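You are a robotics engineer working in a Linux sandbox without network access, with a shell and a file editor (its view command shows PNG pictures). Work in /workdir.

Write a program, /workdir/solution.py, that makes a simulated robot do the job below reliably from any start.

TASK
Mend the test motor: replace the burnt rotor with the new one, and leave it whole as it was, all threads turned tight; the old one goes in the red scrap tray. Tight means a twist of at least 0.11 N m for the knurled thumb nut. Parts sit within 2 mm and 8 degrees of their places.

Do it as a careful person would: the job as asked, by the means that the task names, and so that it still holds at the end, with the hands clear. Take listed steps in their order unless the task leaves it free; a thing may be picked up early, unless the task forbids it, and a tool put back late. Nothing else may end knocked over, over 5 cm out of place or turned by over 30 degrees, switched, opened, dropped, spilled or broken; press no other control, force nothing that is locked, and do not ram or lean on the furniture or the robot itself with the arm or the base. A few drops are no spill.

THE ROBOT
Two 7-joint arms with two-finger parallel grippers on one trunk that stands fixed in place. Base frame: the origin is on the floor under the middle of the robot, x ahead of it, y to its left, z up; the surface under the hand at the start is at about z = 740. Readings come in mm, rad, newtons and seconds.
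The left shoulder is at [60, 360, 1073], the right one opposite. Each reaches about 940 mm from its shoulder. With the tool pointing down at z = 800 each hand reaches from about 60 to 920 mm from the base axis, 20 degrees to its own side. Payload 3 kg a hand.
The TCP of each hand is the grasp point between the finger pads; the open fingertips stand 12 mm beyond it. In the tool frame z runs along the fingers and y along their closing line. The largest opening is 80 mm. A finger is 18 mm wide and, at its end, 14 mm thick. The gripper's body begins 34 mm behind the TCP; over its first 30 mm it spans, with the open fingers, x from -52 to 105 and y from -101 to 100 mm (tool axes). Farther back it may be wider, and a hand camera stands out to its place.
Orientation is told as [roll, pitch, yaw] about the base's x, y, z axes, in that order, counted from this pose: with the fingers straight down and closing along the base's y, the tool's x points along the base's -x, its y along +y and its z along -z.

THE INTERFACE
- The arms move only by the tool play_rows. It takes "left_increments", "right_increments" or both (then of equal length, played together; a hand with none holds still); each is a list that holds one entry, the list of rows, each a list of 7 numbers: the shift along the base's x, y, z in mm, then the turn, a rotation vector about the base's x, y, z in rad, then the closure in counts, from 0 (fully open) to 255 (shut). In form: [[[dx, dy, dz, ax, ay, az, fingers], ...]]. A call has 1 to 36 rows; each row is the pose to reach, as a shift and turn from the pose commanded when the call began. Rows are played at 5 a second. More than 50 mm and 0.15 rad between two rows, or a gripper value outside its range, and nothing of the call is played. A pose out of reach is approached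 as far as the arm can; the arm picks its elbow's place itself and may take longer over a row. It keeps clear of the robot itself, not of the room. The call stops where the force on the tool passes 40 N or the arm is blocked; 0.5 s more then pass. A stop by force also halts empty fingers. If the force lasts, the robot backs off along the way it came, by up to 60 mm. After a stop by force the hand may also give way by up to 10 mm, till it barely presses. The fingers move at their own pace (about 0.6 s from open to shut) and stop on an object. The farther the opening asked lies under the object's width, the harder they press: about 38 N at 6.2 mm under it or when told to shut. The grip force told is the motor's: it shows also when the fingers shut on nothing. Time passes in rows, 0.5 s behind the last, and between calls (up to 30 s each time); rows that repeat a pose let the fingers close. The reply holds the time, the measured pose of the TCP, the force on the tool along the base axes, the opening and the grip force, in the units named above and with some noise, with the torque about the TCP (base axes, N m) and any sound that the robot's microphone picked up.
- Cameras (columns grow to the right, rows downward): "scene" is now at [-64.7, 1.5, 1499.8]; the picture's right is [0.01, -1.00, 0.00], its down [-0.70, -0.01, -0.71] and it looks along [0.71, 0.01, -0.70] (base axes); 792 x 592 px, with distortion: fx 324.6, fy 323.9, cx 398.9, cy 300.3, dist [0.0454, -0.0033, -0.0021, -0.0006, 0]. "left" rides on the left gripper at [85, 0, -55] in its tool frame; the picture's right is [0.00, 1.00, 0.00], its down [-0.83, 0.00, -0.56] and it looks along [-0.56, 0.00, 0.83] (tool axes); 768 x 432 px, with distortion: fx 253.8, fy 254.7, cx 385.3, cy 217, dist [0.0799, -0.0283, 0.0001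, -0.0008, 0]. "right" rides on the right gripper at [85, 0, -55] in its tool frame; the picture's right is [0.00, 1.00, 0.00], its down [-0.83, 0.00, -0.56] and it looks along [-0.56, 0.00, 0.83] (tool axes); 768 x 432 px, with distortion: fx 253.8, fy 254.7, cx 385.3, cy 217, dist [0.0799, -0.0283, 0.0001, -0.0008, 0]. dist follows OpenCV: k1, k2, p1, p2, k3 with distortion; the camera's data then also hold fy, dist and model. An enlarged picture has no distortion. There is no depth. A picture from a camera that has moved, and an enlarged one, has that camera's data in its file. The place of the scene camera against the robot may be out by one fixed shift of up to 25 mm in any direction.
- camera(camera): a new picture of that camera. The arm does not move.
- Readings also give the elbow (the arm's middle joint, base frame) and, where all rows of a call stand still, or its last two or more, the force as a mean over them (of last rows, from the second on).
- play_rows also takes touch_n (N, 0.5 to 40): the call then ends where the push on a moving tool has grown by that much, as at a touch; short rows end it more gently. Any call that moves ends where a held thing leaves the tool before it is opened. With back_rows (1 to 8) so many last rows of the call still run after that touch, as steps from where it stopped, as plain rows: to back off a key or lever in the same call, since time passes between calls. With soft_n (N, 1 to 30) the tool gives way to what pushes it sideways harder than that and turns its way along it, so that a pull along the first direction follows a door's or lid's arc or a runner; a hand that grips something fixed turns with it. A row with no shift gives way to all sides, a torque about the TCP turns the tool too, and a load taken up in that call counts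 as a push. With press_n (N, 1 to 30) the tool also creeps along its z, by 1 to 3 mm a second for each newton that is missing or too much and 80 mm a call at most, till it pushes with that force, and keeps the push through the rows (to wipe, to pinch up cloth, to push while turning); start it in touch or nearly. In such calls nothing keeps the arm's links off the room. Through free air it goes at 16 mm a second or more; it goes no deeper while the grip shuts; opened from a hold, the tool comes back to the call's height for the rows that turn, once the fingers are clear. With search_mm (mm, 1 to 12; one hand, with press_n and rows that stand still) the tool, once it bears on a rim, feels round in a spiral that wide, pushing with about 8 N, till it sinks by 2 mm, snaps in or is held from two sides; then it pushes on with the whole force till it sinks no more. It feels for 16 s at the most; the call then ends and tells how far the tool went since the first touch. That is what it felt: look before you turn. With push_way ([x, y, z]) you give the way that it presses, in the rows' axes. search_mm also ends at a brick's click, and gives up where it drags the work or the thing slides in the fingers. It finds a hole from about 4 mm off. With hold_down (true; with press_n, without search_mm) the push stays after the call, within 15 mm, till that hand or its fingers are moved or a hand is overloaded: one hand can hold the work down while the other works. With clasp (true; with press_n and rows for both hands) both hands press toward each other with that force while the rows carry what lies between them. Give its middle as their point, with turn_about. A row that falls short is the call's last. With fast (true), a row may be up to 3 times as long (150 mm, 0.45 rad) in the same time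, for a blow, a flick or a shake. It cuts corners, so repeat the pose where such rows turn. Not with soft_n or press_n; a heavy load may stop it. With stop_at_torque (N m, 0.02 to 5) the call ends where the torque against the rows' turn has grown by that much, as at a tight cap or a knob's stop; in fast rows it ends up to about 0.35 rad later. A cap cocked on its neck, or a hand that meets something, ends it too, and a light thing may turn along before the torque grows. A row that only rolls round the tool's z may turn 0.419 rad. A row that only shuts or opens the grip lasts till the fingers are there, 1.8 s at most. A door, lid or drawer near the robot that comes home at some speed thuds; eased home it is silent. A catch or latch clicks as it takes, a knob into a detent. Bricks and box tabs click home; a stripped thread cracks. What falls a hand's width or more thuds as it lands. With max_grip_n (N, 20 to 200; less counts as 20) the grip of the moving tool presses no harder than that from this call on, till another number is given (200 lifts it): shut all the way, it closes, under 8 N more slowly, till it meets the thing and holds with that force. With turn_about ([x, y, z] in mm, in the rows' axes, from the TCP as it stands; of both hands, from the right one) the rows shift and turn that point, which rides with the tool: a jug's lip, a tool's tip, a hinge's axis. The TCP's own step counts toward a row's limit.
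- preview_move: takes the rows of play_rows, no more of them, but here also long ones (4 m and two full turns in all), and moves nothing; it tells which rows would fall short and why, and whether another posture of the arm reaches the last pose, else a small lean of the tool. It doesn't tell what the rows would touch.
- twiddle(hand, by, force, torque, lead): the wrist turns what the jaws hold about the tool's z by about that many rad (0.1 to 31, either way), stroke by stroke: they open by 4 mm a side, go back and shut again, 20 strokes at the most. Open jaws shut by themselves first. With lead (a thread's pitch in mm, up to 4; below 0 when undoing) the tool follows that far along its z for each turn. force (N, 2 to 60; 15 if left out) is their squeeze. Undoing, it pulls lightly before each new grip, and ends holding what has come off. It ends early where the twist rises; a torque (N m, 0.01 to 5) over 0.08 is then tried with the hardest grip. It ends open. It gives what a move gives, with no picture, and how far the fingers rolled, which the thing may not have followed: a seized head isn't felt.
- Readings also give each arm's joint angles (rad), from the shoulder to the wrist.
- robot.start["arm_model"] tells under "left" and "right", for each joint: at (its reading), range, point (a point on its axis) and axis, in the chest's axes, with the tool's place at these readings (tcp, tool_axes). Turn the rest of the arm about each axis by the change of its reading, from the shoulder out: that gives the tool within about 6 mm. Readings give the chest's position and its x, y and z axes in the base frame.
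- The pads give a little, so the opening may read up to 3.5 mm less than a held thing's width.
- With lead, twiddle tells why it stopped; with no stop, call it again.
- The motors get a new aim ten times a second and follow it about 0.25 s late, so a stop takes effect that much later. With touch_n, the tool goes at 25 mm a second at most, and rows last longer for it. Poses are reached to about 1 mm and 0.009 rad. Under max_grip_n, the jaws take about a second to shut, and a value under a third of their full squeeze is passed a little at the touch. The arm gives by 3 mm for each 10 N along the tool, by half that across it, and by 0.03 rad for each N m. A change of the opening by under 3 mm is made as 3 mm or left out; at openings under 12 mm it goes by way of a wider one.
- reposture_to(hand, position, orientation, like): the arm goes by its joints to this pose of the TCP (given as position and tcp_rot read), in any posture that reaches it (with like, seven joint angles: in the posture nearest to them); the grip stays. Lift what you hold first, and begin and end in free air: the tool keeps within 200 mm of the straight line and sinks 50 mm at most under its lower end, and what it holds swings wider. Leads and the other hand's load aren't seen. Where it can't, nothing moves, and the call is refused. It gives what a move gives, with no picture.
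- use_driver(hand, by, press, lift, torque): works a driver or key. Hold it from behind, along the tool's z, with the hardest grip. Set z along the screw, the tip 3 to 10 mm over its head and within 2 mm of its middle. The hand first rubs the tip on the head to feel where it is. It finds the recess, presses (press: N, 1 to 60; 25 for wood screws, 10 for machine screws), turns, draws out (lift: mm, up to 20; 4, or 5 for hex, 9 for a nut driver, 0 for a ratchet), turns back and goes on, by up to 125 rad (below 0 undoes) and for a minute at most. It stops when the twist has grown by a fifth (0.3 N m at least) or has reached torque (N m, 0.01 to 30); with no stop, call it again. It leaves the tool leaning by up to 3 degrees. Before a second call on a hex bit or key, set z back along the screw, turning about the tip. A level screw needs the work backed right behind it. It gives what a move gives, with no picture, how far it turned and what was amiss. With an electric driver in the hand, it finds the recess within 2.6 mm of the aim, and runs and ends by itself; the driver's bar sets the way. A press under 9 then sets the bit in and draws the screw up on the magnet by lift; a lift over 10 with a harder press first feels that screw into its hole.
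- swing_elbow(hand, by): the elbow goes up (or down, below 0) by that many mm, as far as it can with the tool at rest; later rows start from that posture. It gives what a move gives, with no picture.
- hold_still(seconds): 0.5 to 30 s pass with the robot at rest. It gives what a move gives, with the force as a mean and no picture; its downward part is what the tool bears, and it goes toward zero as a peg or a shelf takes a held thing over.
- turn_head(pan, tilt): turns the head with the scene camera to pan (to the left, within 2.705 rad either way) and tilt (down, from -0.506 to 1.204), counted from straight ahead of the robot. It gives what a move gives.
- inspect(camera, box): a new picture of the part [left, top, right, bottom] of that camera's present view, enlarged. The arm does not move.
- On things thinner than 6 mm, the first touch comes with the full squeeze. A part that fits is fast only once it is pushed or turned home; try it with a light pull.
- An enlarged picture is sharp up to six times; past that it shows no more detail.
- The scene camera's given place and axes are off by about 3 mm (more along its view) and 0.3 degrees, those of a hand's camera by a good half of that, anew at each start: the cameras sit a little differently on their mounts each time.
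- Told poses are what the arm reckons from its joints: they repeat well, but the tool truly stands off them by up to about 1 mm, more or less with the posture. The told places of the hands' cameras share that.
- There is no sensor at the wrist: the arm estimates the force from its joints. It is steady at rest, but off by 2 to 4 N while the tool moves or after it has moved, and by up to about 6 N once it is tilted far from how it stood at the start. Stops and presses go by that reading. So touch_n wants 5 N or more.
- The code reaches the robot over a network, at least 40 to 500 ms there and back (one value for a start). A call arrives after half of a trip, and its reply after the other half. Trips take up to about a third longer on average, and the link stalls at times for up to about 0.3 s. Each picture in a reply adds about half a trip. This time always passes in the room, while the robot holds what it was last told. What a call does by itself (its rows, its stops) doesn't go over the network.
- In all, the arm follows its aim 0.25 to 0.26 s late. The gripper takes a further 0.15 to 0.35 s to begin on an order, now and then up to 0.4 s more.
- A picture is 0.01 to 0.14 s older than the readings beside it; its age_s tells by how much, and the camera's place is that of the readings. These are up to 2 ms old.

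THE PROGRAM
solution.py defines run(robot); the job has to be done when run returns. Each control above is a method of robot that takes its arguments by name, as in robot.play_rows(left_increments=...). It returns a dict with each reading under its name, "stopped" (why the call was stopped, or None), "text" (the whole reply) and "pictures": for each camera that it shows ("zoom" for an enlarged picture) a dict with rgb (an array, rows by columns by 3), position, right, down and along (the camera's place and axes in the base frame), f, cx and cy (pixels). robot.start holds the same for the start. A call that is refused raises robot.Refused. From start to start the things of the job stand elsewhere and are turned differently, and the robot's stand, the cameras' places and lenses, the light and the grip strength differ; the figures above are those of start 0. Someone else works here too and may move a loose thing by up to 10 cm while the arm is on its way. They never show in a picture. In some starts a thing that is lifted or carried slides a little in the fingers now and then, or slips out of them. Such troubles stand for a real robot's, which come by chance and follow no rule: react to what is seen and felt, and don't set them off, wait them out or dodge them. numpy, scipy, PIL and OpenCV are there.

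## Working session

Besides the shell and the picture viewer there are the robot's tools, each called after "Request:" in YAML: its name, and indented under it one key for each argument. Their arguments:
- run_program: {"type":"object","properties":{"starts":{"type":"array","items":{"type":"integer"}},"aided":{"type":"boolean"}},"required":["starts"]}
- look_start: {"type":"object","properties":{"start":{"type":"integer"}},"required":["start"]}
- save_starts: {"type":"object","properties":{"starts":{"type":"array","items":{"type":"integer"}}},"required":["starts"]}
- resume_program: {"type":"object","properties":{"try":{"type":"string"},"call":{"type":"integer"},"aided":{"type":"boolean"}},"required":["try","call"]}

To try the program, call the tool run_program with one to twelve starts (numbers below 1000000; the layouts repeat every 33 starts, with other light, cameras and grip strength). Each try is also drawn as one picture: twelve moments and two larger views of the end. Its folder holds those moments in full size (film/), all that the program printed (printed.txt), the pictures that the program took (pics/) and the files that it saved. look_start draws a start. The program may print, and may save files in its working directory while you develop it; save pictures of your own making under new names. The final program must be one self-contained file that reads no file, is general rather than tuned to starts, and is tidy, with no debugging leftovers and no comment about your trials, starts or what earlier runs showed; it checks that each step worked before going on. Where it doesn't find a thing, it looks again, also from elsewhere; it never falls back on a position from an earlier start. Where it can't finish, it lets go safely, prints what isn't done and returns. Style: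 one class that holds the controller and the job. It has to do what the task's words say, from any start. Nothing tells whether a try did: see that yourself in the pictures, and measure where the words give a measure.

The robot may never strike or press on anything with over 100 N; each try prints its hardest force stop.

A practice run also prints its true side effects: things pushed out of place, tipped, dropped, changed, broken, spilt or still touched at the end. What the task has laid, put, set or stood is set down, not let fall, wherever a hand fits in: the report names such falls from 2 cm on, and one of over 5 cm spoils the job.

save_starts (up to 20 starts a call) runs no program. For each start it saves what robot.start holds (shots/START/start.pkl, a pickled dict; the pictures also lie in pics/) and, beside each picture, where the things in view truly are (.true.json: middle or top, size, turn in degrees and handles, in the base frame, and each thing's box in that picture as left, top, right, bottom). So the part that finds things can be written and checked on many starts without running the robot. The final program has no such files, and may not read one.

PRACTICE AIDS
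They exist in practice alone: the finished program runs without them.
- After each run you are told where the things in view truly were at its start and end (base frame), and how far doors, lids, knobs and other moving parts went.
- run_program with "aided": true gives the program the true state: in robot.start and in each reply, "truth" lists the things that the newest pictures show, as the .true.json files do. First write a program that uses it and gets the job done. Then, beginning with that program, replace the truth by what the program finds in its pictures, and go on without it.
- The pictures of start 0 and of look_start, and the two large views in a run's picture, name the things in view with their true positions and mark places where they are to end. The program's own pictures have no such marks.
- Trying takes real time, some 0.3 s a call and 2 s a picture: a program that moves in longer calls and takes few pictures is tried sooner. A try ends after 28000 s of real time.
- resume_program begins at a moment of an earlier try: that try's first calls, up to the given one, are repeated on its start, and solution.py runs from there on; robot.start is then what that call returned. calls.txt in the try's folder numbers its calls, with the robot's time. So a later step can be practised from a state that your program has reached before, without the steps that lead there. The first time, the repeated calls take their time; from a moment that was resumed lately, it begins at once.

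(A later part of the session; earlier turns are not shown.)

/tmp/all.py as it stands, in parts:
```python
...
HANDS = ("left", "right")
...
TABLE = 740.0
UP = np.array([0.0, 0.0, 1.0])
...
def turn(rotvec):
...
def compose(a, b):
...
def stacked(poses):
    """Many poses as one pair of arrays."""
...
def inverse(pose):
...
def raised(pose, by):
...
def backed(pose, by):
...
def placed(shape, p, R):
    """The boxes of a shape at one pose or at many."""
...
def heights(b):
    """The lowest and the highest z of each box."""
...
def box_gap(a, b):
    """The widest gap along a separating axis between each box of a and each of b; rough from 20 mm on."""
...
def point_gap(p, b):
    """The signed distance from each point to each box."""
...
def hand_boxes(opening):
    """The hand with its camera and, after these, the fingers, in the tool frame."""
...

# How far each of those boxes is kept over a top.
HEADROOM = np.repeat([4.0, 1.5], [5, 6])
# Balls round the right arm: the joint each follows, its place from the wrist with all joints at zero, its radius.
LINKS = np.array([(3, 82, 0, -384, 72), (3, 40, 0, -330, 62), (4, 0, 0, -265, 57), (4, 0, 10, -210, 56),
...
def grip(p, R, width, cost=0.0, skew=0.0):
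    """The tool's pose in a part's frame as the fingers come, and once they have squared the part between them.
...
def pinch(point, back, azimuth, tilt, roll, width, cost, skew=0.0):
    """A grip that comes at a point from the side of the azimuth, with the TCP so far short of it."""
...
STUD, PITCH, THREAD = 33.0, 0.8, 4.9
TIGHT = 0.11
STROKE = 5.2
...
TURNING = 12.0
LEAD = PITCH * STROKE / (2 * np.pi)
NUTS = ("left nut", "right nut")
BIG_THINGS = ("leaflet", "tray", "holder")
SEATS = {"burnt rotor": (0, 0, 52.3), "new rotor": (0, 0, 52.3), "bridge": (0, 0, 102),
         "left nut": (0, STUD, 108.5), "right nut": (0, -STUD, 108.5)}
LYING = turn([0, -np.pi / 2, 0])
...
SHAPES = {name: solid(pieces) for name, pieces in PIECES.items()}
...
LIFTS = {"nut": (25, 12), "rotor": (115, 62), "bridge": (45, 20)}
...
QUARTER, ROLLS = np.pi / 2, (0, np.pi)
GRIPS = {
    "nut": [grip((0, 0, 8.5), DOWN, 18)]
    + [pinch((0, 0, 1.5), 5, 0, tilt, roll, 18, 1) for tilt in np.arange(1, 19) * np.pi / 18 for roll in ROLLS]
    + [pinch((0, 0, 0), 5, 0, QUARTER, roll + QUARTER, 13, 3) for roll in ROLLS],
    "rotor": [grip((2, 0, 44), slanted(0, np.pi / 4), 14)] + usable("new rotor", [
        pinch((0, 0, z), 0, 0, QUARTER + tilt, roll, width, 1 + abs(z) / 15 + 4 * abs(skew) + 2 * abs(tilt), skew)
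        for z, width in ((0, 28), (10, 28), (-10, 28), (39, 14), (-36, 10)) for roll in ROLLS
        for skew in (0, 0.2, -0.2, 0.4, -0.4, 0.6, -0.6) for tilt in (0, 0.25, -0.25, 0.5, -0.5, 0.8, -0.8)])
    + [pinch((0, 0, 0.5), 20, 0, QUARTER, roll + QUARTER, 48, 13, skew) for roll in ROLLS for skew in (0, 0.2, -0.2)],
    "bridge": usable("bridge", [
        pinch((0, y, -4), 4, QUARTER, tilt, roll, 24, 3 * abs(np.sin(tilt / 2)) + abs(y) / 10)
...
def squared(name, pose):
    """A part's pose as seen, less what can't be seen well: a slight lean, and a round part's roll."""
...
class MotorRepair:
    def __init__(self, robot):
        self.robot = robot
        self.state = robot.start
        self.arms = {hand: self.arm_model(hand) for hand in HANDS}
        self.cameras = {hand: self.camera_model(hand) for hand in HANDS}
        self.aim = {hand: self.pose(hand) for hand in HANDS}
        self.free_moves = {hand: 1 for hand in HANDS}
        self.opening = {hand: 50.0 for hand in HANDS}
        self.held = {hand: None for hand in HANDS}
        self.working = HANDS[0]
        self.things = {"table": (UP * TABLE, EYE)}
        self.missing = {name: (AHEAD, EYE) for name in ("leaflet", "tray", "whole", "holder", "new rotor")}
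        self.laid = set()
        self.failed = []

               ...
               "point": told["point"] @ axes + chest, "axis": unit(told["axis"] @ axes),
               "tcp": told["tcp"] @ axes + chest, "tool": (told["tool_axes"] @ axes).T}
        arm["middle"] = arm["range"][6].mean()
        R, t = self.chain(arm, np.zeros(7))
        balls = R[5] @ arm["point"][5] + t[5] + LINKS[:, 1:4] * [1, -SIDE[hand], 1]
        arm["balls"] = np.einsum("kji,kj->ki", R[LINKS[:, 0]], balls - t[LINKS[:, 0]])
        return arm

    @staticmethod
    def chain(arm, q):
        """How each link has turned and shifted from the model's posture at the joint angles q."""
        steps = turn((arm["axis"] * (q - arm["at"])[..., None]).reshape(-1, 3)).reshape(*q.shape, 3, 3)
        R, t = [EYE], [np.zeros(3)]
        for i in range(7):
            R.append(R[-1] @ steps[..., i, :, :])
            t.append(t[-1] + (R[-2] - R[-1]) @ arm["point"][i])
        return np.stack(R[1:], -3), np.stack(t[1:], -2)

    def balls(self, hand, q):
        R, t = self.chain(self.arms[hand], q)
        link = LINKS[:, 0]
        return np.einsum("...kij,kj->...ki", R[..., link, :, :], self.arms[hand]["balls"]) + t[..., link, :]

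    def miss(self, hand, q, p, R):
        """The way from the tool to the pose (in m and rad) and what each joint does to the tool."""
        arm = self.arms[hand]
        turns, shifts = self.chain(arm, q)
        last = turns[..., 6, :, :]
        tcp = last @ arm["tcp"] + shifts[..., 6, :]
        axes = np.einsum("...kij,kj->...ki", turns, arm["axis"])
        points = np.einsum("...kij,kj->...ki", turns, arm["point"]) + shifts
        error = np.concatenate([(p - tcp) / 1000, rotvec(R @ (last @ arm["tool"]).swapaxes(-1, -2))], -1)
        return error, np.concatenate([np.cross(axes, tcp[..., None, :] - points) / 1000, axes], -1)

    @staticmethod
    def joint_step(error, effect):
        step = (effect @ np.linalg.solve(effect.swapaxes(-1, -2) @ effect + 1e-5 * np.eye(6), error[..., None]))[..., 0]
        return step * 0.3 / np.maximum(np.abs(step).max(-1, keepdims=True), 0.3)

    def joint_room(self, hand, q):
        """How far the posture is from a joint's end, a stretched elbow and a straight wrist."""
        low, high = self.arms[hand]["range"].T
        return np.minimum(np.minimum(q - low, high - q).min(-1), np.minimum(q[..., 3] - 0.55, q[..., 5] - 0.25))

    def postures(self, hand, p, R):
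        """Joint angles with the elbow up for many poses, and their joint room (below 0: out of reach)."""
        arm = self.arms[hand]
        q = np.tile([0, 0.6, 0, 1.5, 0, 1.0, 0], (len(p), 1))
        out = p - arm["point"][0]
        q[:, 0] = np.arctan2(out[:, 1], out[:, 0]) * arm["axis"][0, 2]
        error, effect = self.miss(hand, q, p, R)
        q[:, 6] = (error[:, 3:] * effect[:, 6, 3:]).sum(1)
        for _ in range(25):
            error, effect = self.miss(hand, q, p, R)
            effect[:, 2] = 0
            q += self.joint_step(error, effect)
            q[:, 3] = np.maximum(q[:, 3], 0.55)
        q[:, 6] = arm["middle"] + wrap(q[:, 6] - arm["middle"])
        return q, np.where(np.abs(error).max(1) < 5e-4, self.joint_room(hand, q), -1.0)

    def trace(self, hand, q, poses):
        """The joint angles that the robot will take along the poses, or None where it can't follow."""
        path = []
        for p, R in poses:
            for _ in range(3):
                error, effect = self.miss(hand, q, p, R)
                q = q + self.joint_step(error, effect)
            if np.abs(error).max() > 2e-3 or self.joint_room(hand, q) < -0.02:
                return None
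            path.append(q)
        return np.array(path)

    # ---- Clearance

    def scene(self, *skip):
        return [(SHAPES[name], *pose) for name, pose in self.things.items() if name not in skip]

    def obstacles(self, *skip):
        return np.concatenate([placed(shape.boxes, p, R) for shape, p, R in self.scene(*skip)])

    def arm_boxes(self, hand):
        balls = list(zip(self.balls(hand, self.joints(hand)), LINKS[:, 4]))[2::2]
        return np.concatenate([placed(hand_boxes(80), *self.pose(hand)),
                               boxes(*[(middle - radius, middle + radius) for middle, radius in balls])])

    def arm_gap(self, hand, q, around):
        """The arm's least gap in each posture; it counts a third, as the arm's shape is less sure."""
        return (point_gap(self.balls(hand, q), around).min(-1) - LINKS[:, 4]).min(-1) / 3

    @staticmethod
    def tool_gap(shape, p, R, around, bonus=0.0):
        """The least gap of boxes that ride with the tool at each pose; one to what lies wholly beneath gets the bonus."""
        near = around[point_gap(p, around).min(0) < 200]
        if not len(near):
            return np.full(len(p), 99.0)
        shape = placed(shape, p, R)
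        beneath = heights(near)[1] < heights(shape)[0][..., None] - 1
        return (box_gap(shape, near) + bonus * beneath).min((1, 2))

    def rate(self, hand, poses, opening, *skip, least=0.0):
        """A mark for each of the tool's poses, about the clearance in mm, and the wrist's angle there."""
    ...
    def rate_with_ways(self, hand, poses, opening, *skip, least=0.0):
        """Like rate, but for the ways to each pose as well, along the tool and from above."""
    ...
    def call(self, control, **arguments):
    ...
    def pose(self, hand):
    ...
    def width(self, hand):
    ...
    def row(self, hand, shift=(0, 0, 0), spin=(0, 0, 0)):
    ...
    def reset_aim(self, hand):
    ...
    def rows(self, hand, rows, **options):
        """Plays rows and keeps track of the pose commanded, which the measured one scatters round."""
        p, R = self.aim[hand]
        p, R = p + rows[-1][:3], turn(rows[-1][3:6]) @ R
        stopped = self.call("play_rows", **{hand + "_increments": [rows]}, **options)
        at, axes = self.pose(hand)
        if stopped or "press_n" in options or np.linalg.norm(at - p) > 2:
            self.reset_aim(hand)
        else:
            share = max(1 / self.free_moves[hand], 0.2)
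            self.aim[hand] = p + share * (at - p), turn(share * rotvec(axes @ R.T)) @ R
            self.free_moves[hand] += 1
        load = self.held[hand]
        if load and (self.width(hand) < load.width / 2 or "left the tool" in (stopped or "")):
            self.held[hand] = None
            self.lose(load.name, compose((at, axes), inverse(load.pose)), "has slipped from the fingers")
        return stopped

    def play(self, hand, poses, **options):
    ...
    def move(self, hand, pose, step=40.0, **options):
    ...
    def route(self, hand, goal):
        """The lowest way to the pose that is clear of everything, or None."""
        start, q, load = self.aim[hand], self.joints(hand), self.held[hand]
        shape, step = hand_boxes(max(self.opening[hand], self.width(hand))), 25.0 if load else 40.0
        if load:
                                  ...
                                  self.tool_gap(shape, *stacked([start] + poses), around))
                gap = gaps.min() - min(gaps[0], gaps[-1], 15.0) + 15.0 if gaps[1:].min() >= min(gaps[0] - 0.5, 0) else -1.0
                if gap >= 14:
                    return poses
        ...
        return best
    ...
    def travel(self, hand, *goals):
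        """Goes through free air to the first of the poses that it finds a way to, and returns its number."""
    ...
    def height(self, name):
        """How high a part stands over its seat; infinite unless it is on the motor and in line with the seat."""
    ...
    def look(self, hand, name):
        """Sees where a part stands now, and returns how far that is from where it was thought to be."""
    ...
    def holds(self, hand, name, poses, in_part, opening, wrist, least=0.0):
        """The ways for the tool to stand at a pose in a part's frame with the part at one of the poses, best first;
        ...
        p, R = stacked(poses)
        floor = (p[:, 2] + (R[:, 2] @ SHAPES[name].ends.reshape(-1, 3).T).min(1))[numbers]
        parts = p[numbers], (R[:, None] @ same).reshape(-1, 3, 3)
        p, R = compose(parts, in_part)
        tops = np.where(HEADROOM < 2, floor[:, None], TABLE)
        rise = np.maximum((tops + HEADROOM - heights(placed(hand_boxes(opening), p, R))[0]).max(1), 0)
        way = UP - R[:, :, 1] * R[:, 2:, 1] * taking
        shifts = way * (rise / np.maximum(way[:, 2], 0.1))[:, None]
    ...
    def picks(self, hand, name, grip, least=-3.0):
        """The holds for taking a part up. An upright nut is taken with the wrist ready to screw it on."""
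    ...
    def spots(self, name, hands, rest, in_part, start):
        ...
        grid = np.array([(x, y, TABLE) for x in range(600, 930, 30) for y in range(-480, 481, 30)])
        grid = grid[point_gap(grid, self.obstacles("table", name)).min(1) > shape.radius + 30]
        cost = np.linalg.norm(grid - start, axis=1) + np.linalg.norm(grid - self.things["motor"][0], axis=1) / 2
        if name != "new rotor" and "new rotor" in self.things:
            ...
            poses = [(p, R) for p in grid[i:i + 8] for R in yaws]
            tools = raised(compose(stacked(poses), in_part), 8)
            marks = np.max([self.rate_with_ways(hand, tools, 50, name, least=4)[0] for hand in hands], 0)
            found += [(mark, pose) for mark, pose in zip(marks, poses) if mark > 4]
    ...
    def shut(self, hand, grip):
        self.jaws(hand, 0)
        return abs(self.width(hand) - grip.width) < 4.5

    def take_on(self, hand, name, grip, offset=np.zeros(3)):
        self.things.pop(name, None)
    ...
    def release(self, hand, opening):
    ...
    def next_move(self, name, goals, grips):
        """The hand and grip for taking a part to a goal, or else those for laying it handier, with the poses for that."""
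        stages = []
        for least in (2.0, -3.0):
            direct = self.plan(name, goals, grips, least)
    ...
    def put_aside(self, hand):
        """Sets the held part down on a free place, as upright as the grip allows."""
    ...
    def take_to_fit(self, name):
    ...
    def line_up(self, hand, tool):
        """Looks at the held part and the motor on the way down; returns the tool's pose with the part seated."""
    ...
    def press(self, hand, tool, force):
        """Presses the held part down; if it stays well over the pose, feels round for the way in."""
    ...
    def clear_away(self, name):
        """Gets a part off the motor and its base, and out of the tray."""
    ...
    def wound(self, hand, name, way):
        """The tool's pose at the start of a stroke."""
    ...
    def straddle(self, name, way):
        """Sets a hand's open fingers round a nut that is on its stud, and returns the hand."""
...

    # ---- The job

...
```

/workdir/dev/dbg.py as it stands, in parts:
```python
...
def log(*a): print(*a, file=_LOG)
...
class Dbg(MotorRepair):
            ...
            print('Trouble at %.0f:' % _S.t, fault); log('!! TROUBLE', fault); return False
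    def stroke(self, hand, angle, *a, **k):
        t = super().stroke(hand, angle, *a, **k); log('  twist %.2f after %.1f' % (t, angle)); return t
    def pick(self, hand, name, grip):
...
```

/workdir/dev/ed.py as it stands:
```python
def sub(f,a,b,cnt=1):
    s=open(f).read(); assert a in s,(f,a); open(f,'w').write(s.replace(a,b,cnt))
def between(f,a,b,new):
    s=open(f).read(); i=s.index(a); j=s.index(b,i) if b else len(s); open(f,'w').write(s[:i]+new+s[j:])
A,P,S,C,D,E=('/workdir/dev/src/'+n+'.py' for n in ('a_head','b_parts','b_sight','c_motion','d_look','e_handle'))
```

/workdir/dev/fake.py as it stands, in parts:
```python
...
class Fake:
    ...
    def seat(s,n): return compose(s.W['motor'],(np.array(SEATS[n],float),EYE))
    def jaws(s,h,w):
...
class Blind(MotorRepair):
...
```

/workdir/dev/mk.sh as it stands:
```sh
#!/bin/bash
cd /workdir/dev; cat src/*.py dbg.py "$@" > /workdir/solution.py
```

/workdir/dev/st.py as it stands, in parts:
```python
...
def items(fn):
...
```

```bash
cd /workdir/dev; ls -t | head -40; for r in 020_start0 021_start0 022_start0 023_start4 024_start0 025_start6; do echo == $r; head -c 900 ../runs/$r/printed.txt; done
```

```text
st.py
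dbg.py
e12.py
fake.py
bak
e11.py
e10.py
t9.py
qd.py
sp.py
ed.py
lg.sh
rep.py
dbg_old.py
off.py
src
t8.py
t7.py
t6.py
t5.py
t4.py
t3.py
t2.py
t1.py
old
viz.py
e9.py
e8.py
e7.py
e6.py
e5.py
mk.sh
an1.py
geo.py
kin1.py
kin0.py
e4.py
xlib.py
e3.py
e2.py
== 020_start0
a yaw -14.6 27.9 0.0 F [0.4, 1.0, 1.3] T [-0.24, 0.05, 0.17] nut -115.0 mot 89.0 0 the twist at the wrist rose to the torque asked for
b yaw -14.6 27.9 0.1 F [0.4, 0.9, 1.3] T [-0.21, 0.05, 0.17] nut -115.0 mot 89.0 0 
c yaw -14.6 16.8 37.6 F [0.6, 0.8, 1.4] T [-0.23, 0.05, 0.19] nut -115.0 mot 89.0 0 
+0.03 yaw -13.1 16.8 38.4 F [0.1, 1.5, 1.6] T [-0.24, 0.06, 0.13] nut -114.0 mot 90.0 0 
+0.03 yaw -11.5 16.8 38.2 F [0.3, 1.5, 0.7] T [-0.25, 0.01, -0.03] nut -112.0 mot 90.0 0 
+0.03 yaw -9.7 16.8 38.2 F [0.6, 1.3, 0.6] T [-0.1, -0.05, 0.05] nut -111.0 mot 90.0 0 
+0.03 yaw -8.0 16.8 37.7 F [0.1, 0.7, 0.1] T [-0.14, -0.02, 0.09] nut -110.0 mot 90.0 0 
+0.03 yaw -6.4 16.8 38.3 F [0.7, 0.3, 0.5] T [-0.19, 0.02, 0.12] nut -108.0 mot 91.0 0 
+0.03 yaw -4.5 16.8 38.2 F [0.1, 0.4, 0.6] T [-0.22, 0.1, 0.1] nut -106.0 mot 91.0 0 
+0.03 yaw -2.9 16.8 38.1 F [-0.4, 0.9, 0.4] T [-0.23, -0.09, 0.05]== 021_start0
c yaw -15 16.8 T 0.19 nut -115.0 [720.0, -87.0] mot 89.0 0 
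-0.08 yaw -19 16.8 T 0.21 nut -120.0 [720.0, -87.0] mot 89.0 0 
-0.08 yaw -23 16.8 T 0.53 nut -124.0 [720.0, -87.0] mot 89.0 0 
-0.08 yaw -28 16.6 T 0.29 nut -127.0 [720.0, -87.0] mot 89.0 0 
-0.08 yaw -32 16.8 T 0.38 nut -128.0 [720.0, -87.0] mot 89.0 0 
-0.08 yaw -37 16.8 T 0.25 nut -129.0 [720.0, -87.0] mot 89.0 0 
-0.08 yaw -42 16.8 T 0.46 nut -129.0 [720.0, -87.0] mot 89.0 0 
-0.08 yaw -47 16.6 T 0.26 nut -129.0 [720.0, -87.0] mot 89.0 0 
-0.08 yaw -51 16.6 T 0.29 nut -130.0 [719.0, -88.0] mot 89.0 1 
-0.08 yaw -56 16.4 T 0.14 nut -131.0 [720.0, -87.0] mot 89.0 0 
-0.08 yaw -60 16.6 T 0.26 nut -133.0 [719.0, -87.0] mot 89.0 1 
-0.08 yaw -65 16.6 T 0.4 nut -136.0 [719.0, -87.0] mot 89.0 1 
-0.08 yaw -69 16.6 T 0.28 nut -138.0 [719.0, -87.0] mot 89.0 1 
-0.08 yaw -74 16.8 T 0.13 nut -139.0 [719.0, -88.0] mot 90.0 1 
-0.08 yaw== 022_start0
0 0.08 0.09 0.04 0.04 d 0.04 (-101.0, [719.0, -87.0], 0) -101.0 428.1
1 0.08 0.08 0.08 0.09 d 0.00 (-170.0, [720.0, -87.0], 0) -170.0 436.0
2 0.13 0.14 0.16 0.14 d -0.03 (122.0, [720.0, -87.0], 0) 122.0 443.9
3 0.03 0.05 0.06 0.05 d -0.03 (54.0, [720.0, -87.0], 0) 54.0 451.9
4 0.03 0.04 0.03 0.03 d 0.00 (-15.0, [720.0, -87.0], 0) -15.0 459.9
5 0.06 0.05 0.1 0.08 d -0.04 (-81.0, [720.0, -87.0], 0) -81.0 467.8
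6 0.27 0.23 -0.01 0.01 d 0.28 (-126.0, [720.0, -87.0], 0) -126.0 476.0
7 0.3 0.3 0.13 0.13 d 0.17 (-132.0, [720.0, -87.0], 0) -132.0 484.1
8 0.1 0.09 -0.13 -0.15 d 0.23 (-135.0, [720.0, -87.0], 0) -135.0 492.3
9 0.1 0.09 0.08 0.06 d 0.02 (-138.0, [720.0, -87.0], 0) -138.0 500.6
10 0.1 0.09 0.04 0.03 d 0.06 (-140.0, [720.0, -87.0], 0) -140.0 508.4
11 0.15 0.12 0.08 0.07 d 0.07 (-142.0, [720.0, -87.0], 0) -142.0 516.5
12 0.17 0.16 0.13 0.14 d 0.04 (-144.0, [720.0, -87.0], 0) -144.0 524== 023_start4
0 -0.1 -0.08 -0.08 -0.08 d -0.02 (-160.0, [720.0, 12.0], 0) -160.0 482.0
1 -0.1 -0.06 -0.06 -0.06 d -0.04 (132.0, [720.0, 12.0], 0) 132.0 491.9
2 -0.04 -0.04 -0.02 -0.02 d -0.02 (63.0, [719.0, 12.0], 0) 63.0 502.0
3 -0.05 -0.03 -0.03 -0.03 d -0.02 (-6.0, [720.0, 13.0], 0) -6.0 512.7
4 -0.14 -0.13 -0.06 -0.06 d -0.08 (-74.0, [720.0, 12.0], 0) -73.0 523.1
5 -0.01 0.02 0.03 0.03 d -0.04 (-142.0, [720.0, 12.0], 0) -142.0 533.4
6 -0.13 -0.11 -0.1 -0.11 d -0.03 (149.0, [719.0, 12.0], 0) 149.0 543.8
7 -0.11 -0.13 -0.13 -0.14 d 0.02 (80.0, [720.0, 12.0], 0) 80.0 553.9
8 -0.04 -0.03 0.01 0.01 d -0.05 (12.0, [720.0, 12.0], 0) 12.0 564.3
9 -0.28 -0.26 -0.24 -0.24 d -0.04 (-57.0, [719.0, 13.0], 0) -57.0 574.5
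10 0.0 0.0 -0.05 -0.05 d 0.05 (-125.0, [719.0, 13.0], 1) -124.0 584.5
11 0.1 0.08 -0.11 -0.1 d 0.21 (-137.0, [720.0, 12.0], 0) -136.0 594.9
12 0.09 0.04 -0.07 -0.07 d 0.16 (-153.0, [720.0, 13.0== 024_start0
0 long -0.09 probes 0.08 -0.01 (-121.0, [720.0, -87.0, 849.0], 0, 90.0) 434.3
1 long 0.01 probes 0.00 -0.02 (151.0, [720.0, -87.0, 849.0], 0, 90.0) 448.4
2 long 0.01 probes -0.02 0.03 (62.0, [720.0, -87.0, 848.0], 0, 90.0) 462.8
3 long -0.03 probes 0.01 -0.02 (-27.0, [720.0, -87.0, 848.0], 0, 90.0) 477.3
4 long 0.06 probes 0.11 0.21 (-111.0, [720.0, -87.0, 848.0], 0, 89.0) 492.0
5 long 0.16 probes 0.09 0.26 (-136.0, [720.0, -87.0, 848.0], 0, 89.0) 506.5
6 long 0.12 probes 0.09 0.01 (-145.0, [720.0, -87.0, 848.0], 0, 89.0) 520.9
7 long 0.11 probes 0.16 0.01 (-148.0, [720.0, -87.0, 848.0], 0, 90.0) 535.2
8 long 0.05 probes 0.12 0.00 (-153.0, [720.0, -87.0, 848.0], 0, 89.0) 550.4
9 long 0.14 probes 0.34 0.12 (-158.0, [720.0, -87.0, 848.0], 0, 89.0) 564.7
10 long 0.13 probes 0.16 0.21 (-162.0, [720.0, -87.0, 848.0], 0, 89.0) 579.0
11 long 0.06 probes 0.23 0.18 (-165.0, [720.0, -87.0, 848.0],== 025_start6
[-0.236, 1.492, 1.571, 1.052, -1.508, 1.607, -3.643]
 t 541.0 left [769.9, 67.3, 933.0] [-0.006, -0.002, 1.831] F [1.1, 2.6, 0.7] T [-0.17, 0.11, -0.02] w 26.7 0.0 stop None
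   >> ['left hand out of reach, approached as far as the arm can: row 1 (row 1: joint 7 at its end (1 is at the shoulder); short by 12.0 mm and 0.0 rad)']
[-0.227, 1.485, 1.616, 1.035, -1.525, 1.653, -3.643] [385.0, 351.2, 1104.0]
 t 546.5 left [599.8, 439.8, 1080.4] [0.004, -0.002, 0.0] F [0.7, 1.5, 0.1] T [-0.1, 0.01, -0.05] w 26.7 0.0 stop None
[-0.246, -0.012, 0.101, 2.059, -0.002, 1.093, -0.145] [137.9, 370.9, 1389.8]
```

```bash
cd /workdir/dev; cp -r src bak/src_026; cat > tw.py <<'EOF'
import glob,re,sys,numpy as np
free,slip=[],[]
for d in sorted(glob.glob('/workdir/runs/%s_*'%sys.argv[1])):
    seqs=[];cur=None
    for l in open(d+'/log.txt'):
        if l.startswith('==') :
            if 'screw_on' in l: cur=[]; seqs.append(cur)
            else: cur=None
        m=re.match(r'  twist (\S+) after (\S+)',l)
        if m and cur is not None: cur.append((float(m[1]),float(m[2])))
    for s in seqs:
        if not s: continue
        t,a=np.array(s).T; c=np.cumsum(a)
        print(d[-7:],'%.0f'%c[-1],' '.join('%d'%round(x*100)+('|' if c0-a0<38.5<=c0 else '') for x,c0,a0 in zip(t,c,a)))
        free+=list(t[(c<37)&(a<2)]); slip+=list(t[(c>41.5)])
for n,x in(('free',free),('slip',slip)):
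    x=np.array(x)
    if len(x): print(n,len(x),x.mean().round(3),x.std().round(3),(x>0.11).mean().round(2))
EOF
python tw.py 026
```

```text
start10 51 -4 6 -14 -2 -2 -6 2 0 -5 -19 -3 -6 -8 3| 4 26 7 7 9 8 4 10 7 3 -2 15
start10 48 -5 -2 1 -4 -4 2 2 -2 -2 -11 -6 0 -9 0 -2 -1 -4 -4| 2 1 7 23 0 11 4 5 -1 17
start11 42 -7 -1 -2 -1 -1 -1 -5 -2 -3 4| 8 15 12
start11 39 0 -7 -2 -6 4 -2 15 -8 -3 -6 3 9 17|
start12 42 0 -2 -1 -2 -2 1 -2 6 -1 -2 -2 -1 -2 -2 -5 0 2 24| 11 15
start12 44 1 -1 10 -4 0 0 -2 -3 6 0 -2 3 4 -1 -2 1 -1 0 2 0 1 2 4| 4 -2 -1 13 21
start13 41 -1 -4 -2 2 -2 -3 -2 0 -8 9| 14 15
start13 42 1 -4 -1 -6 -14 -1 -1 13 7 4| 1 3 12
start14 41 4 -1 0 -3 -10 1 3 -1 -2 7| 19 18
start14 41 1 1 6 -4 -4 3 -6 -7 -9 -11 -5 -1 3 4 -15 -3 3 8 -6 1 7| 13 13
start15 41 -3 -1 0 -1 -2 3 12 -6 -2 -15 -12 1 -1 -14 -14| 10 27
start15 42 -1 -12 4 2 -4 -8 0 -10 1 9 -4 -1 -24 -21 -3 -14 -4 3 -4 26 -8 -4| -10 -11 20
start16 40 0 -2 2 -4 -2 -2 -2 -2 1 18| 13
start16 42 0 1 0 -6 -7 1 -2 1 -2 0 -1 1 -1 -2 -3 -2 18 11| -2 4 12
_start2 41 -5 -1 -1 -2 -1 -2 1 -2 -1 5| 14 12
_start2 44 2 0 -6 -8 3 -7 1 5 -1 2 -3 -2 0 4| 23 6 -2 -5 13
_start8 48 2 1 -2 -2 -1 -1 5 -4 -6 -2 -3 5 11| 5 15 6 5 3 10 8 7 16
_start8 41 1 -1 -1 -2 -1 7 -9 -7 4 -4 -7 0 -4 1 6 10 2 21| -3 15
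_start9 42 2 -2 -2 -6 -1 -2 -5 -1 -6 10 -2 -1 1 -15 -4 -3 -1 9| 20 3 11
_start9 5 0
free 129 -0.018 0.064 0.03
slip 35 0.082 0.067 0.31
```

```bash
cd /workdir/dev; cat > /tmp/p1.py <<'EOF'
exec(open('ed.py').read())
# constants
sub(P,'''LEAD = PITCH * STROKE / (2 * np.pi)
''','''LEAD = PITCH * STROKE / (2 * np.pi)
# The angle by which a nut turns from the start of its thread to its seat.
TURNS = 2 * np.pi * THREAD / PITCH
''')
sub(P,'''        for z, width in ((0, 28), (10, 28), (-10, 28), (39, 14), (-36, 10)) for roll in ROLLS
        for skew in (0, 0.2, -0.2, 0.4, -0.4, 0.6, -0.6) for tilt in (0, 0.25, -0.25, 0.5, -0.5, 0.8, -0.8)])
    + [pinch((0, 0, 0.5), 20, 0, QUARTER, roll + QUARTER, 48, 13, skew) for roll in ROLLS for skew in (0, 0.2, -0.2)],
''','''        for z, width in ((0, 28), (10, 28), (-10, 28), (39, 14), (-42, 5), (50, 5)) for roll in ROLLS
        for skew in (0, 0.2, -0.2, 0.4, -0.4, 0.6, -0.6) for tilt in (0, 0.25, -0.25, 0.5, -0.5, 0.8, -0.8)]),
''')
sub(C,'''        self.laid = set()
''','''        self.turned = {nut: TURNS for nut in NUTS}
        self.laid = set()
''')
sub(C,'''                gap = gaps.min() - min(gaps[0], gaps[-1], 15.0) + 15.0 if gaps[1:].min() >= min(gaps[0] - 0.5, 0) else -1.0
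''','''                clear = gaps[1:].min() >= min(gaps[0] - 0.5, max(gaps[-1] - 0.5, -4), 0)
                gap = clear * (gaps.min() - min(gaps[0], gaps[-1], 15.0) + 15.0)
''')
sub(E,'''        floor = (p[:, 2] + (R[:, 2] @ SHAPES[name].ends.reshape(-1, 3).T).min(1))[numbers]
''','''        floor = np.maximum(p[:, 2] + (R[:, 2] @ SHAPES[name].ends.reshape(-1, 3).T).min(1), TABLE)[numbers]
''')
sub(E,'''        grid = grid[point_gap(grid, self.obstacles("table", name)).min(1) > shape.radius + 30]
''','''        grid = grid[(point_gap(grid, self.obstacles("table", name)).min(1) > shape.radius + 30)
                    & (np.linalg.norm(grid - start, axis=1) > 40)]
''')
sub(E,'''        return abs(self.width(hand) - grip.width) < 4.5

''','''        return abs(self.width(hand) - grip.width) < min(grip.width / 2, 4.5)

''')
sub(E,'''        self.held[hand] = None
        self.jaws(hand, opening)
        self.move(hand, backed(self.aim[hand], 50), 15.0)
''','''        """Opens the fingers and draws them back; from under a part that reaches over them, at first without rising."""
        load, self.held[hand] = self.held[hand], None
        self.jaws(hand, opening)
        p, R = self.aim[hand]
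        if load and box_gap(placed(hand_boxes(opening), p + UP * 8, R),
                            placed(SHAPES[load.name].boxes, *self.things[load.name])).min() < 0:
            self.move(hand, (p - R[:, 2] * (30, 30, 0), R), 6.0)
        self.move(hand, backed(self.aim[hand], 50), 15.0)
''')
sub(E,"for least in (2.0, -3.0):","for least in (2.0, 0.0, -3.0):")
between(E,'    def stroke(self','    # ---- The job','''    @staticmethod
    def screw_rows(angle, axis, pivot=np.zeros(3)):
        """The shifts and turns that follow the thread by an angle about a point so far from the TCP."""
        spins = np.outer(np.linspace(0, angle, int(abs(angle) / 0.405) + 2), axis)
        return pivot - turn(spins) @ pivot + spins * LEAD / STROKE, spins

    def twist(self, hand, name, angle, pivot=np.zeros(3), **options):
        """Shuts the fingers on a nut and turns it."""
        self.opening[hand] = 0
        rows = [self.row(hand, *row) for row in zip(*self.screw_rows(angle, self.aim[hand][1][:, 2], pivot))]
        if self.rows(hand, rows + rows[-1:] * 3, **options) or abs(self.width(hand) - GRIPS["nut"][0].width) > 4.5:
            self.release(hand, 27)
            raise RuntimeError("the %s could not be turned" % name)
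        self.turned[name] = np.clip(self.turned[name] + angle, 0, TURNS + 4)

    def stroke(self, hand, name, angle):
        """Turns a nut, lets go and turns back a little higher; returns the twist with which the nut held against it."""
        self.twist(hand, name, angle)
        loaded = self.state[hand + "_wrist_torque"][2]
        self.opening[hand] = 27
        self.rows(hand, [self.row(hand)] * 3)
        twist = loaded - self.state[hand + "_wrist_torque"][2]
        shifts, spins = self.screw_rows(-angle, self.aim[hand][1][:, 2])
        rows = [self.row(hand, shift + UP * 3, spin) for shift, spin in zip(shifts, spins)]
        if self.rows(hand, rows + [self.row(hand, shifts[-1], spins[-1])]):
            self.release(hand, 27)
            raise RuntimeError("the fingers have caught on something by the %s" % name)
        return twist

    def tighten(self, hand, name):
        """Turns a nut down by long strokes, then by short ones until the fingers slip on it.
        The twist is read with some scatter: returns whether it was tight three times at the thread's end."""
        tight = 0
        for number in range(45):
            angle = np.clip(TURNS - 2.5 - self.turned[name], 1.2 - 0.13 * (number % 4), STROKE)
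            tight += self.stroke(hand, name, angle) > TIGHT and self.turned[name] > TURNS - 0.5
            if tight >= 3 and self.turned[name] > TURNS + 3.5:
                return True
        return False

    def unscrew(self, name):
        if self.height(name) == np.inf:
            self.turned[name] = 0.0
            return self.clear_away(name)
        hand = self.straddle(name, -1)
        for _ in range(int(min(self.turned[name], TURNS) / STROKE)):
            self.stroke(hand, name, -STROKE)
        self.move(hand, raised(self.aim[hand], 1.5))
        stopped = self.call("twiddle", hand=hand, by=-31, lead=-PITCH, force=30)
        self.reset_aim(hand)
        if "come off" not in (stopped or ""):
            self.release(hand, 27)
            raise RuntimeError("the %s has not come off" % name)
        self.opening[hand] = self.turned[name] = 0.0
        self.take_on(hand, name, GRIPS["nut"][0])
        self.move(hand, raised(self.aim[hand], 15), 10.0)
        self.put_aside(hand)

    def start_thread(self, name):
        """Sets a nut on its stud and gives it the first turn under a light push."""
        hand = self.take_to_fit(name)
        load = self.held[hand]
        tool = raised(self.wound(hand, name, 1), load.pose[0][2] - TURNING)
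        self.travel(hand, raised(tool, LIFTS["nut"][0]))
        tool = self.line_up(hand, tool)
        self.press(hand, raised(tool, THREAD), 5)
        self.held[hand], self.things[name], self.turned[name] = None, raised(self.seat(name), THREAD - LEAD), 0.0
        self.twist(hand, name, STROKE, tool[1] @ inverse(load.pose)[0] * [1, 1, 0], press_n=5)
        self.move(hand, raised(self.aim[hand], 1.5))
        self.release(hand, 27)

    def screw_on(self, name):
        if self.height(name) > THREAD + 3:
            self.start_thread(name)
        hand = self.straddle(name, 1)
        tight = self.tighten(hand, name)
        self.things[name] = self.seat(name)
        self.release(hand, 27)
        self.look(hand, name)
        if self.height(name) > 3:
            self.unscrew(name)
        if self.height(name) > 3 or not tight:
            raise RuntimeError("the %s is not tight on the bridge" % name)

''')
sub('dbg.py','''    def stroke(self, hand, angle, *a, **k):
        t = super().stroke(hand, angle, *a, **k); log('  twist %.2f after %.1f' % (t, angle)); return t''','''    def stroke(self, hand, name, angle):
        t = super().stroke(hand, name, angle); log('  twist %.2f after %.1f sum %.1f' % (t, angle, self.turned[name])); return t''')
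EOF
python /tmp/p1.py; sed -i 's/t,a=np.array(s).T; c=np.cumsum(a)/t,a=np.array(s).T; c=np.cumsum(a)+5.2/' tw.py; export OMP_NUM_THREADS=1; (python fake.py -v 5 9 > /tmp/o1.txt 2>&1 &) ; cat > /tmp/t.py <<'EOF'
exec(open('/workdir/dev/st.py').read())
j=load('026_start17',152)
print(j.things['bridge'])
r=j.next_move('bridge',[j.seat('bridge')],[g for g in GRIPS['bridge'] if g.cost<1])
print(r[0],r[1].cost,r[1].pose, r[2][0] if r[2] else None)
EOF
python /tmp/t.py; sleep 60; cat /tmp/o1.txt
```

```text
(array([ 750.5, -419.1,  752.4]), array([[-0. ,  1. , -0. ],
       [-0.2,  0. ,  1. ],
       [ 1. ,  0. ,  0.2]]))
right 2 (array([  7.1,   0. , -22.4]), array([[ 0.5,  0. , -0.9],
       [ 0. , -1. ,  0. ],
       [-0.9,  0. , -0.5]])) (array([ 810., -390.,  753.]), array([[ 0.1, -0.5, -0.9],
       [ 0.1,  0.9, -0.5],
       [ 1. ,  0. ,  0.1]]))
== start 5
  set left left nut [809.7 149.9 746.3] t 104 2
  set left right nut [839.8 269.9 746.5] t 195 3
  pick left bridge cost 0.6 [719.7  80.1 841.7] [0. 0. 1.] mark [10.9] t 195 4
  set left bridge [840.1 449.6 771.8] t 214 4
  pick left burnt rotor cost 0.0 [720.2  79.7 792.5] [0. 0. 1.] mark [2.7] t 214 5
  set left burnt rotor [720.6 299.  756.7] t 238 6
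  pick right new rotor cost 3.0 [622.2  54.6 754.2] [ 0.8  0.6 -0. ] mark [3.1] t 238 7
  set right new rotor [ 629.8 -209.9  754. ] t 260 8
  pick right new rotor cost 0.0 [ 629.8 -209.9  754. ] [ 0.9 -0.5  0. ] mark [10.1] t 260 8
  pick left bridge cost 0.0 [840.1 449.6 771.8] [0. 0. 1.] mark [12.0] t 284 8
  pick left left nut cost 0.0 [809.7 149.9 746.3] [0. 0. 1.] mark [12.0] t 312 8
  pick left right nut cost 0.0 [839.8 269.9 746.5] [0. 0. 1.] mark [8.9] t 443 10
The motor is mended.
    5 OK sim 579 cpu 11 pics 39 slips 0 worst (0.7, 'right nut', 467.2)
== start 9
  set right left nut [ 809.9 -149.4  746.6] t 98 1
  set right right nut [ 810.7 -210.2  746.3] t 185 2
  pick right bridge cost 0.0 [720.1 -70.  841.9] [0. 0. 1.] mark [10.9] t 185 3
  set right bridge [ 840.4 -299.9  771.6] t 207 4
  pick right burnt rotor cost 0.0 [719.9 -69.8 792.2] [0. 0. 1.] mark [2.7] t 207 4
  set right burnt rotor [725.3 157.5 757.2] t 229 5
  pick right new rotor cost 6.7 [761.1  43.4 754.9] [-0.8  0.5 -0. ] mark [3.6] t 229 6
  set right new rotor [ 599.6 -299.7  753.9] t 251 7
  pick right new rotor cost 1.5 [ 599.6 -299.7  753.9] [ 1.  0. -0.] mark [11.5] t 251 8
  set right new rotor [ 599.8 -359.2  754. ] t 265 8
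  pick right new rotor cost 0.0 [ 599.8 -359.2  754. ] [ 1. -0. -0.] mark [10.1] t 265 8
  pick right bridge cost 0.0 [ 840.4 -299.9  771.6] [0. 0. 1.] mark [12.0] t 289 8
  pick right left nut cost 0.0 [ 809.9 -149.4  746.6] [0. 0. 1.] mark [12.0] t 312 8
  pick right right nut cost 0.0 [ 810.7 -210.2  746.3] [0. 0. 1.] mark [12.0] t 442 10
The motor is mended.
    9 OK sim 579 cpu 11 pics 42 slips 0 worst (0.6, 'right nut', 529.8)
```

```bash
cd /workdir/dev; export OMP_NUM_THREADS=1; cat > /tmp/t.py <<'EOF'
exec(open('/workdir/dev/st.py').read())
F=Fake(9,0,0); j=Blind(F); j.things=dict(F.W); j.missing={}
for n in ('left nut','right nut','bridge','burnt rotor'): j.things.pop(n)
print({k:(v[0],np.degrees(np.arctan2(v[1][1,0],v[1][0,0])).round()) for k,v in j.things.items()})
g=GRIPS['rotor'][0]
for y in (-300,-360):
  for ang in (0,0.03,-0.03):
    j.things['new rotor']=squared('new rotor',(np.array([600,y,754.]),turn(UP*(np.pi+ang))@LYING))
    for h in HANDS:
        print(y,ang,h,j.things['new rotor'][1][:,2],[round(float(x.mark),1) for x in j.picks(h,'new rotor',g)[:3]], j.rate_with_ways(h,stacked([raised(compose(j.things['new rotor'],g.pose),8)]),50,'new rotor')[0], [round(float(x.mark),1) for x in j.holds(h,'new rotor',[j.seat('new rotor')],g.shut,26,0)[:1]])
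EOF
python /tmp/t.py
```

```text
{'table': (array([  0.,   0., 740.]), np.float64(0.0)), 'leaflet': (array([600.8,  21.3, 740. ]), np.float64(-4.0)), 'tray': (array([720., 155., 740.]), np.float64(0.0)), 'base': (array([720., -70., 740.]), np.float64(0.0)), 'motor': (array([720., -70., 740.]), np.float64(0.0)), 'holder': (array([ 720., -250.,  740.]), np.float64(0.0)), 'new rotor': (array([761. ,  43.7, 754.3]), np.float64(0.0))}
-300 0 left [ 1. -0.  0.] [] [-99.] [2.7]
-300 0 right [ 1. -0.  0.] [0.8] [9.5] [2.7]
-300 0.03 left [1. 0. 0.] [] [-99.] [2.7]
-300 0.03 right [1. 0. 0.] [0.4] [9.2] [2.7]
-300 -0.03 left [ 1. -0.  0.] [] [-99.] [2.7]
-300 -0.03 right [ 1. -0.  0.] [1.3] [10.] [2.7]
-360 0 left [ 1. -0.  0.] [] [-99.] [2.7]
-360 0 right [ 1. -0.  0.] [10.1, 11.1, 1.8] [12.6] [2.7]
-360 0.03 left [1. 0. 0.] [] [-99.] [2.7]
-360 0.03 right [1. 0. 0.] [10.1, 11.1, 4.0] [12.6] [2.7]
-360 -0.03 left [ 1. -0.  0.] [] [-99.] [2.7]
-360 -0.03 right [ 1. -0.  0.] [10.1, 11.1, -0.3] [12.6] [2.7]
```

```bash
cd /workdir/dev; export OMP_NUM_THREADS=1; cat > /tmp/p2.py <<'EOF'
exec(open('ed.py').read())
sub(A,'''# How far each of those boxes is kept over a top.
HEADROOM = np.repeat([4.0, 1.5], [5, 6])
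''','''def headroom_lacking(opening, p, R, floor=TABLE):
    """How much higher each pose of the tool has to be for the hand to clear the table and the fingers a floor."""
    low = heights(placed(hand_boxes(opening), p, R))[0]
    return np.maximum(np.maximum(TABLE + 4 - low[:, :5].min(1), np.maximum(floor, TABLE) + 1.5 - low[:, 5:].min(1)), 0)


''')
sub(E,'''        floor = np.maximum(p[:, 2] + (R[:, 2] @ SHAPES[name].ends.reshape(-1, 3).T).min(1), TABLE)[numbers]
''','''        floors = p[:, 2] + (R[:, 2] @ SHAPES[name].ends.reshape(-1, 3).T).min(1)
''')
sub(E,'''        tops = np.where(HEADROOM < 2, floor[:, None], TABLE)
        rise = np.maximum((tops + HEADROOM - heights(placed(hand_boxes(opening), p, R))[0]).max(1), 0)
''','''        rise = headroom_lacking(opening, p, R, floors[numbers])
''')
sub(E,'''            tools = raised(compose(stacked(poses), in_part), 8)
''','''            tools = compose(stacked(poses), in_part)
            tools = raised(tools, headroom_lacking(50, *tools)[:, None])
''')
EOF
python /tmp/p2.py; (python fake.py $(seq 0 16) > /tmp/o1.txt 2>&1 &) ; python fake.py $(seq 17 32) > /tmp/o2.txt 2>&1; sleep 15; cat /tmp/o1.txt /tmp/o2.txt | grep -v '^==\|mended' | cut -c1-120
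```

```text
    0 OK sim 580 cpu 11 pics 39 slips 0 worst (0.9, 'left nut', 401.3)
    1 OK sim 606 cpu 10 pics 39 slips 0 worst (0.1, 'motor', 294.5)
   !! touch right holder -1.4 [ 757.7 -126.8  761.3] holding new rotor
    2 OK sim 577 cpu 11 pics 39 slips 0 worst (-1.4, 'holder', 237.6)
    3 OK sim 597 cpu 21 pics 39 slips 0 worst (0.2, 'left nut', 353.2)
    4 OK sim 576 cpu 10 pics 39 slips 0 worst (0.5, 'left nut', 19.4)
    5 OK sim 588 cpu 12 pics 39 slips 0 worst (0.6, 'right nut', 476.4)
    6 OK sim 604 cpu 13 pics 39 slips 0 worst (0.7, 'left nut', 20.1)
    7 OK sim 592 cpu 10 pics 39 slips 0 worst (0.4, 'left nut', 351.0)
    8 OK sim 595 cpu 13 pics 39 slips 0 worst (0.7, 'left nut', 417.0)
    9 OK sim 567 cpu 11 pics 39 slips 0 worst (0.9, 'left nut', 388.4)
    10 OK sim 599 cpu 13 pics 39 slips 0 worst (1.0, 'left nut', 421.6)
    11 OK sim 588 cpu 14 pics 39 slips 0 worst (0.7, 'left nut', 409.1)
    12 OK sim 556 cpu 9 pics 36 slips 0 worst (0.9, 'right nut', 506.5)
    13 OK sim 576 cpu 12 pics 39 slips 0 worst (0.6, 'right nut', 526.4)
    14 OK sim 601 cpu 12 pics 39 slips 0 worst (0.7, 'right nut', 555.3)
    15 OK sim 595 cpu 10 pics 39 slips 0 worst (0.6, 'left nut', 351.7)
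    17 OK sim 577 cpu 12 pics 39 slips 0 worst (0.6, 'right nut', 518.4)
    18 OK sim 598 cpu 10 pics 39 slips 0 worst (0.5, 'left nut', 355.0)
    19 OK sim 607 cpu 16 pics 39 slips 0 worst (0.8, 'right nut', 112.0)
    20 OK sim 588 cpu 11 pics 39 slips 0 worst (0.4, 'new rotor', 224.9)
    21 OK sim 567 cpu 10 pics 39 slips 0 worst (1.0, 'left nut', 388.3)
   !! touch right leaflet -2.8 [647.  -31.6 759.4] holding None
   !! touch right leaflet -2.8 [647.  -31.6 759.4] holding new rotor
    22 OK sim 591 cpu 16 pics 40 slips 0 worst (-2.8, 'leaflet', 258.5)
    23 OK sim 575 cpu 9 pics 39 slips 0 worst (0.7, 'right nut', 524.9)
    24 OK sim 595 cpu 12 pics 39 slips 0 worst (0.3, 'right nut', 483.6)
    25 OK sim 562 cpu 9 pics 36 slips 0 worst (0.7, 'left nut', 382.9)
    26 OK sim 584 cpu 10 pics 39 slips 0 worst (0.8, 'right nut', 108.7)
    27 OK sim 573 cpu 10 pics 39 slips 0 worst (0.7, 'left nut', 393.7)
    28 OK sim 568 cpu 10 pics 39 slips 0 worst (0.8, 'right nut', 518.7)
    29 OK sim 578 cpu 9 pics 39 slips 0 worst (0.5, 'right nut', 528.9)
   !! touch right holder -3.2 [ 689.5 -127.1  756.6] holding new rotor
    30 OK sim 571 cpu 10 pics 39 slips 0 worst (-3.2, 'holder', 242.8)
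    31 OK sim 589 cpu 11 pics 39 slips 0 worst (0.8, 'right nut', 477.5)
   !! touch left tray -1.9 [817.9 113.1 784.1] holding None
   !! touch left tray -2.0 [817.9 113.1 754.1] holding None
   !! touch left tray -11.3 [817.9 113.1 754.1] holding new rotor
   !! touch left tray -10.4 [817.9 113.1 784.1] holding new rotor
   !! touch left tray -1.4 [679.5 393.8 784.1] holding new rotor
    32 OK sim 606 cpu 12 pics 39 slips 0 worst (-1.4, 'tray', 262.2)
```

```bash
cd /workdir/dev; ./mk.sh
```

```text
(no output)
```

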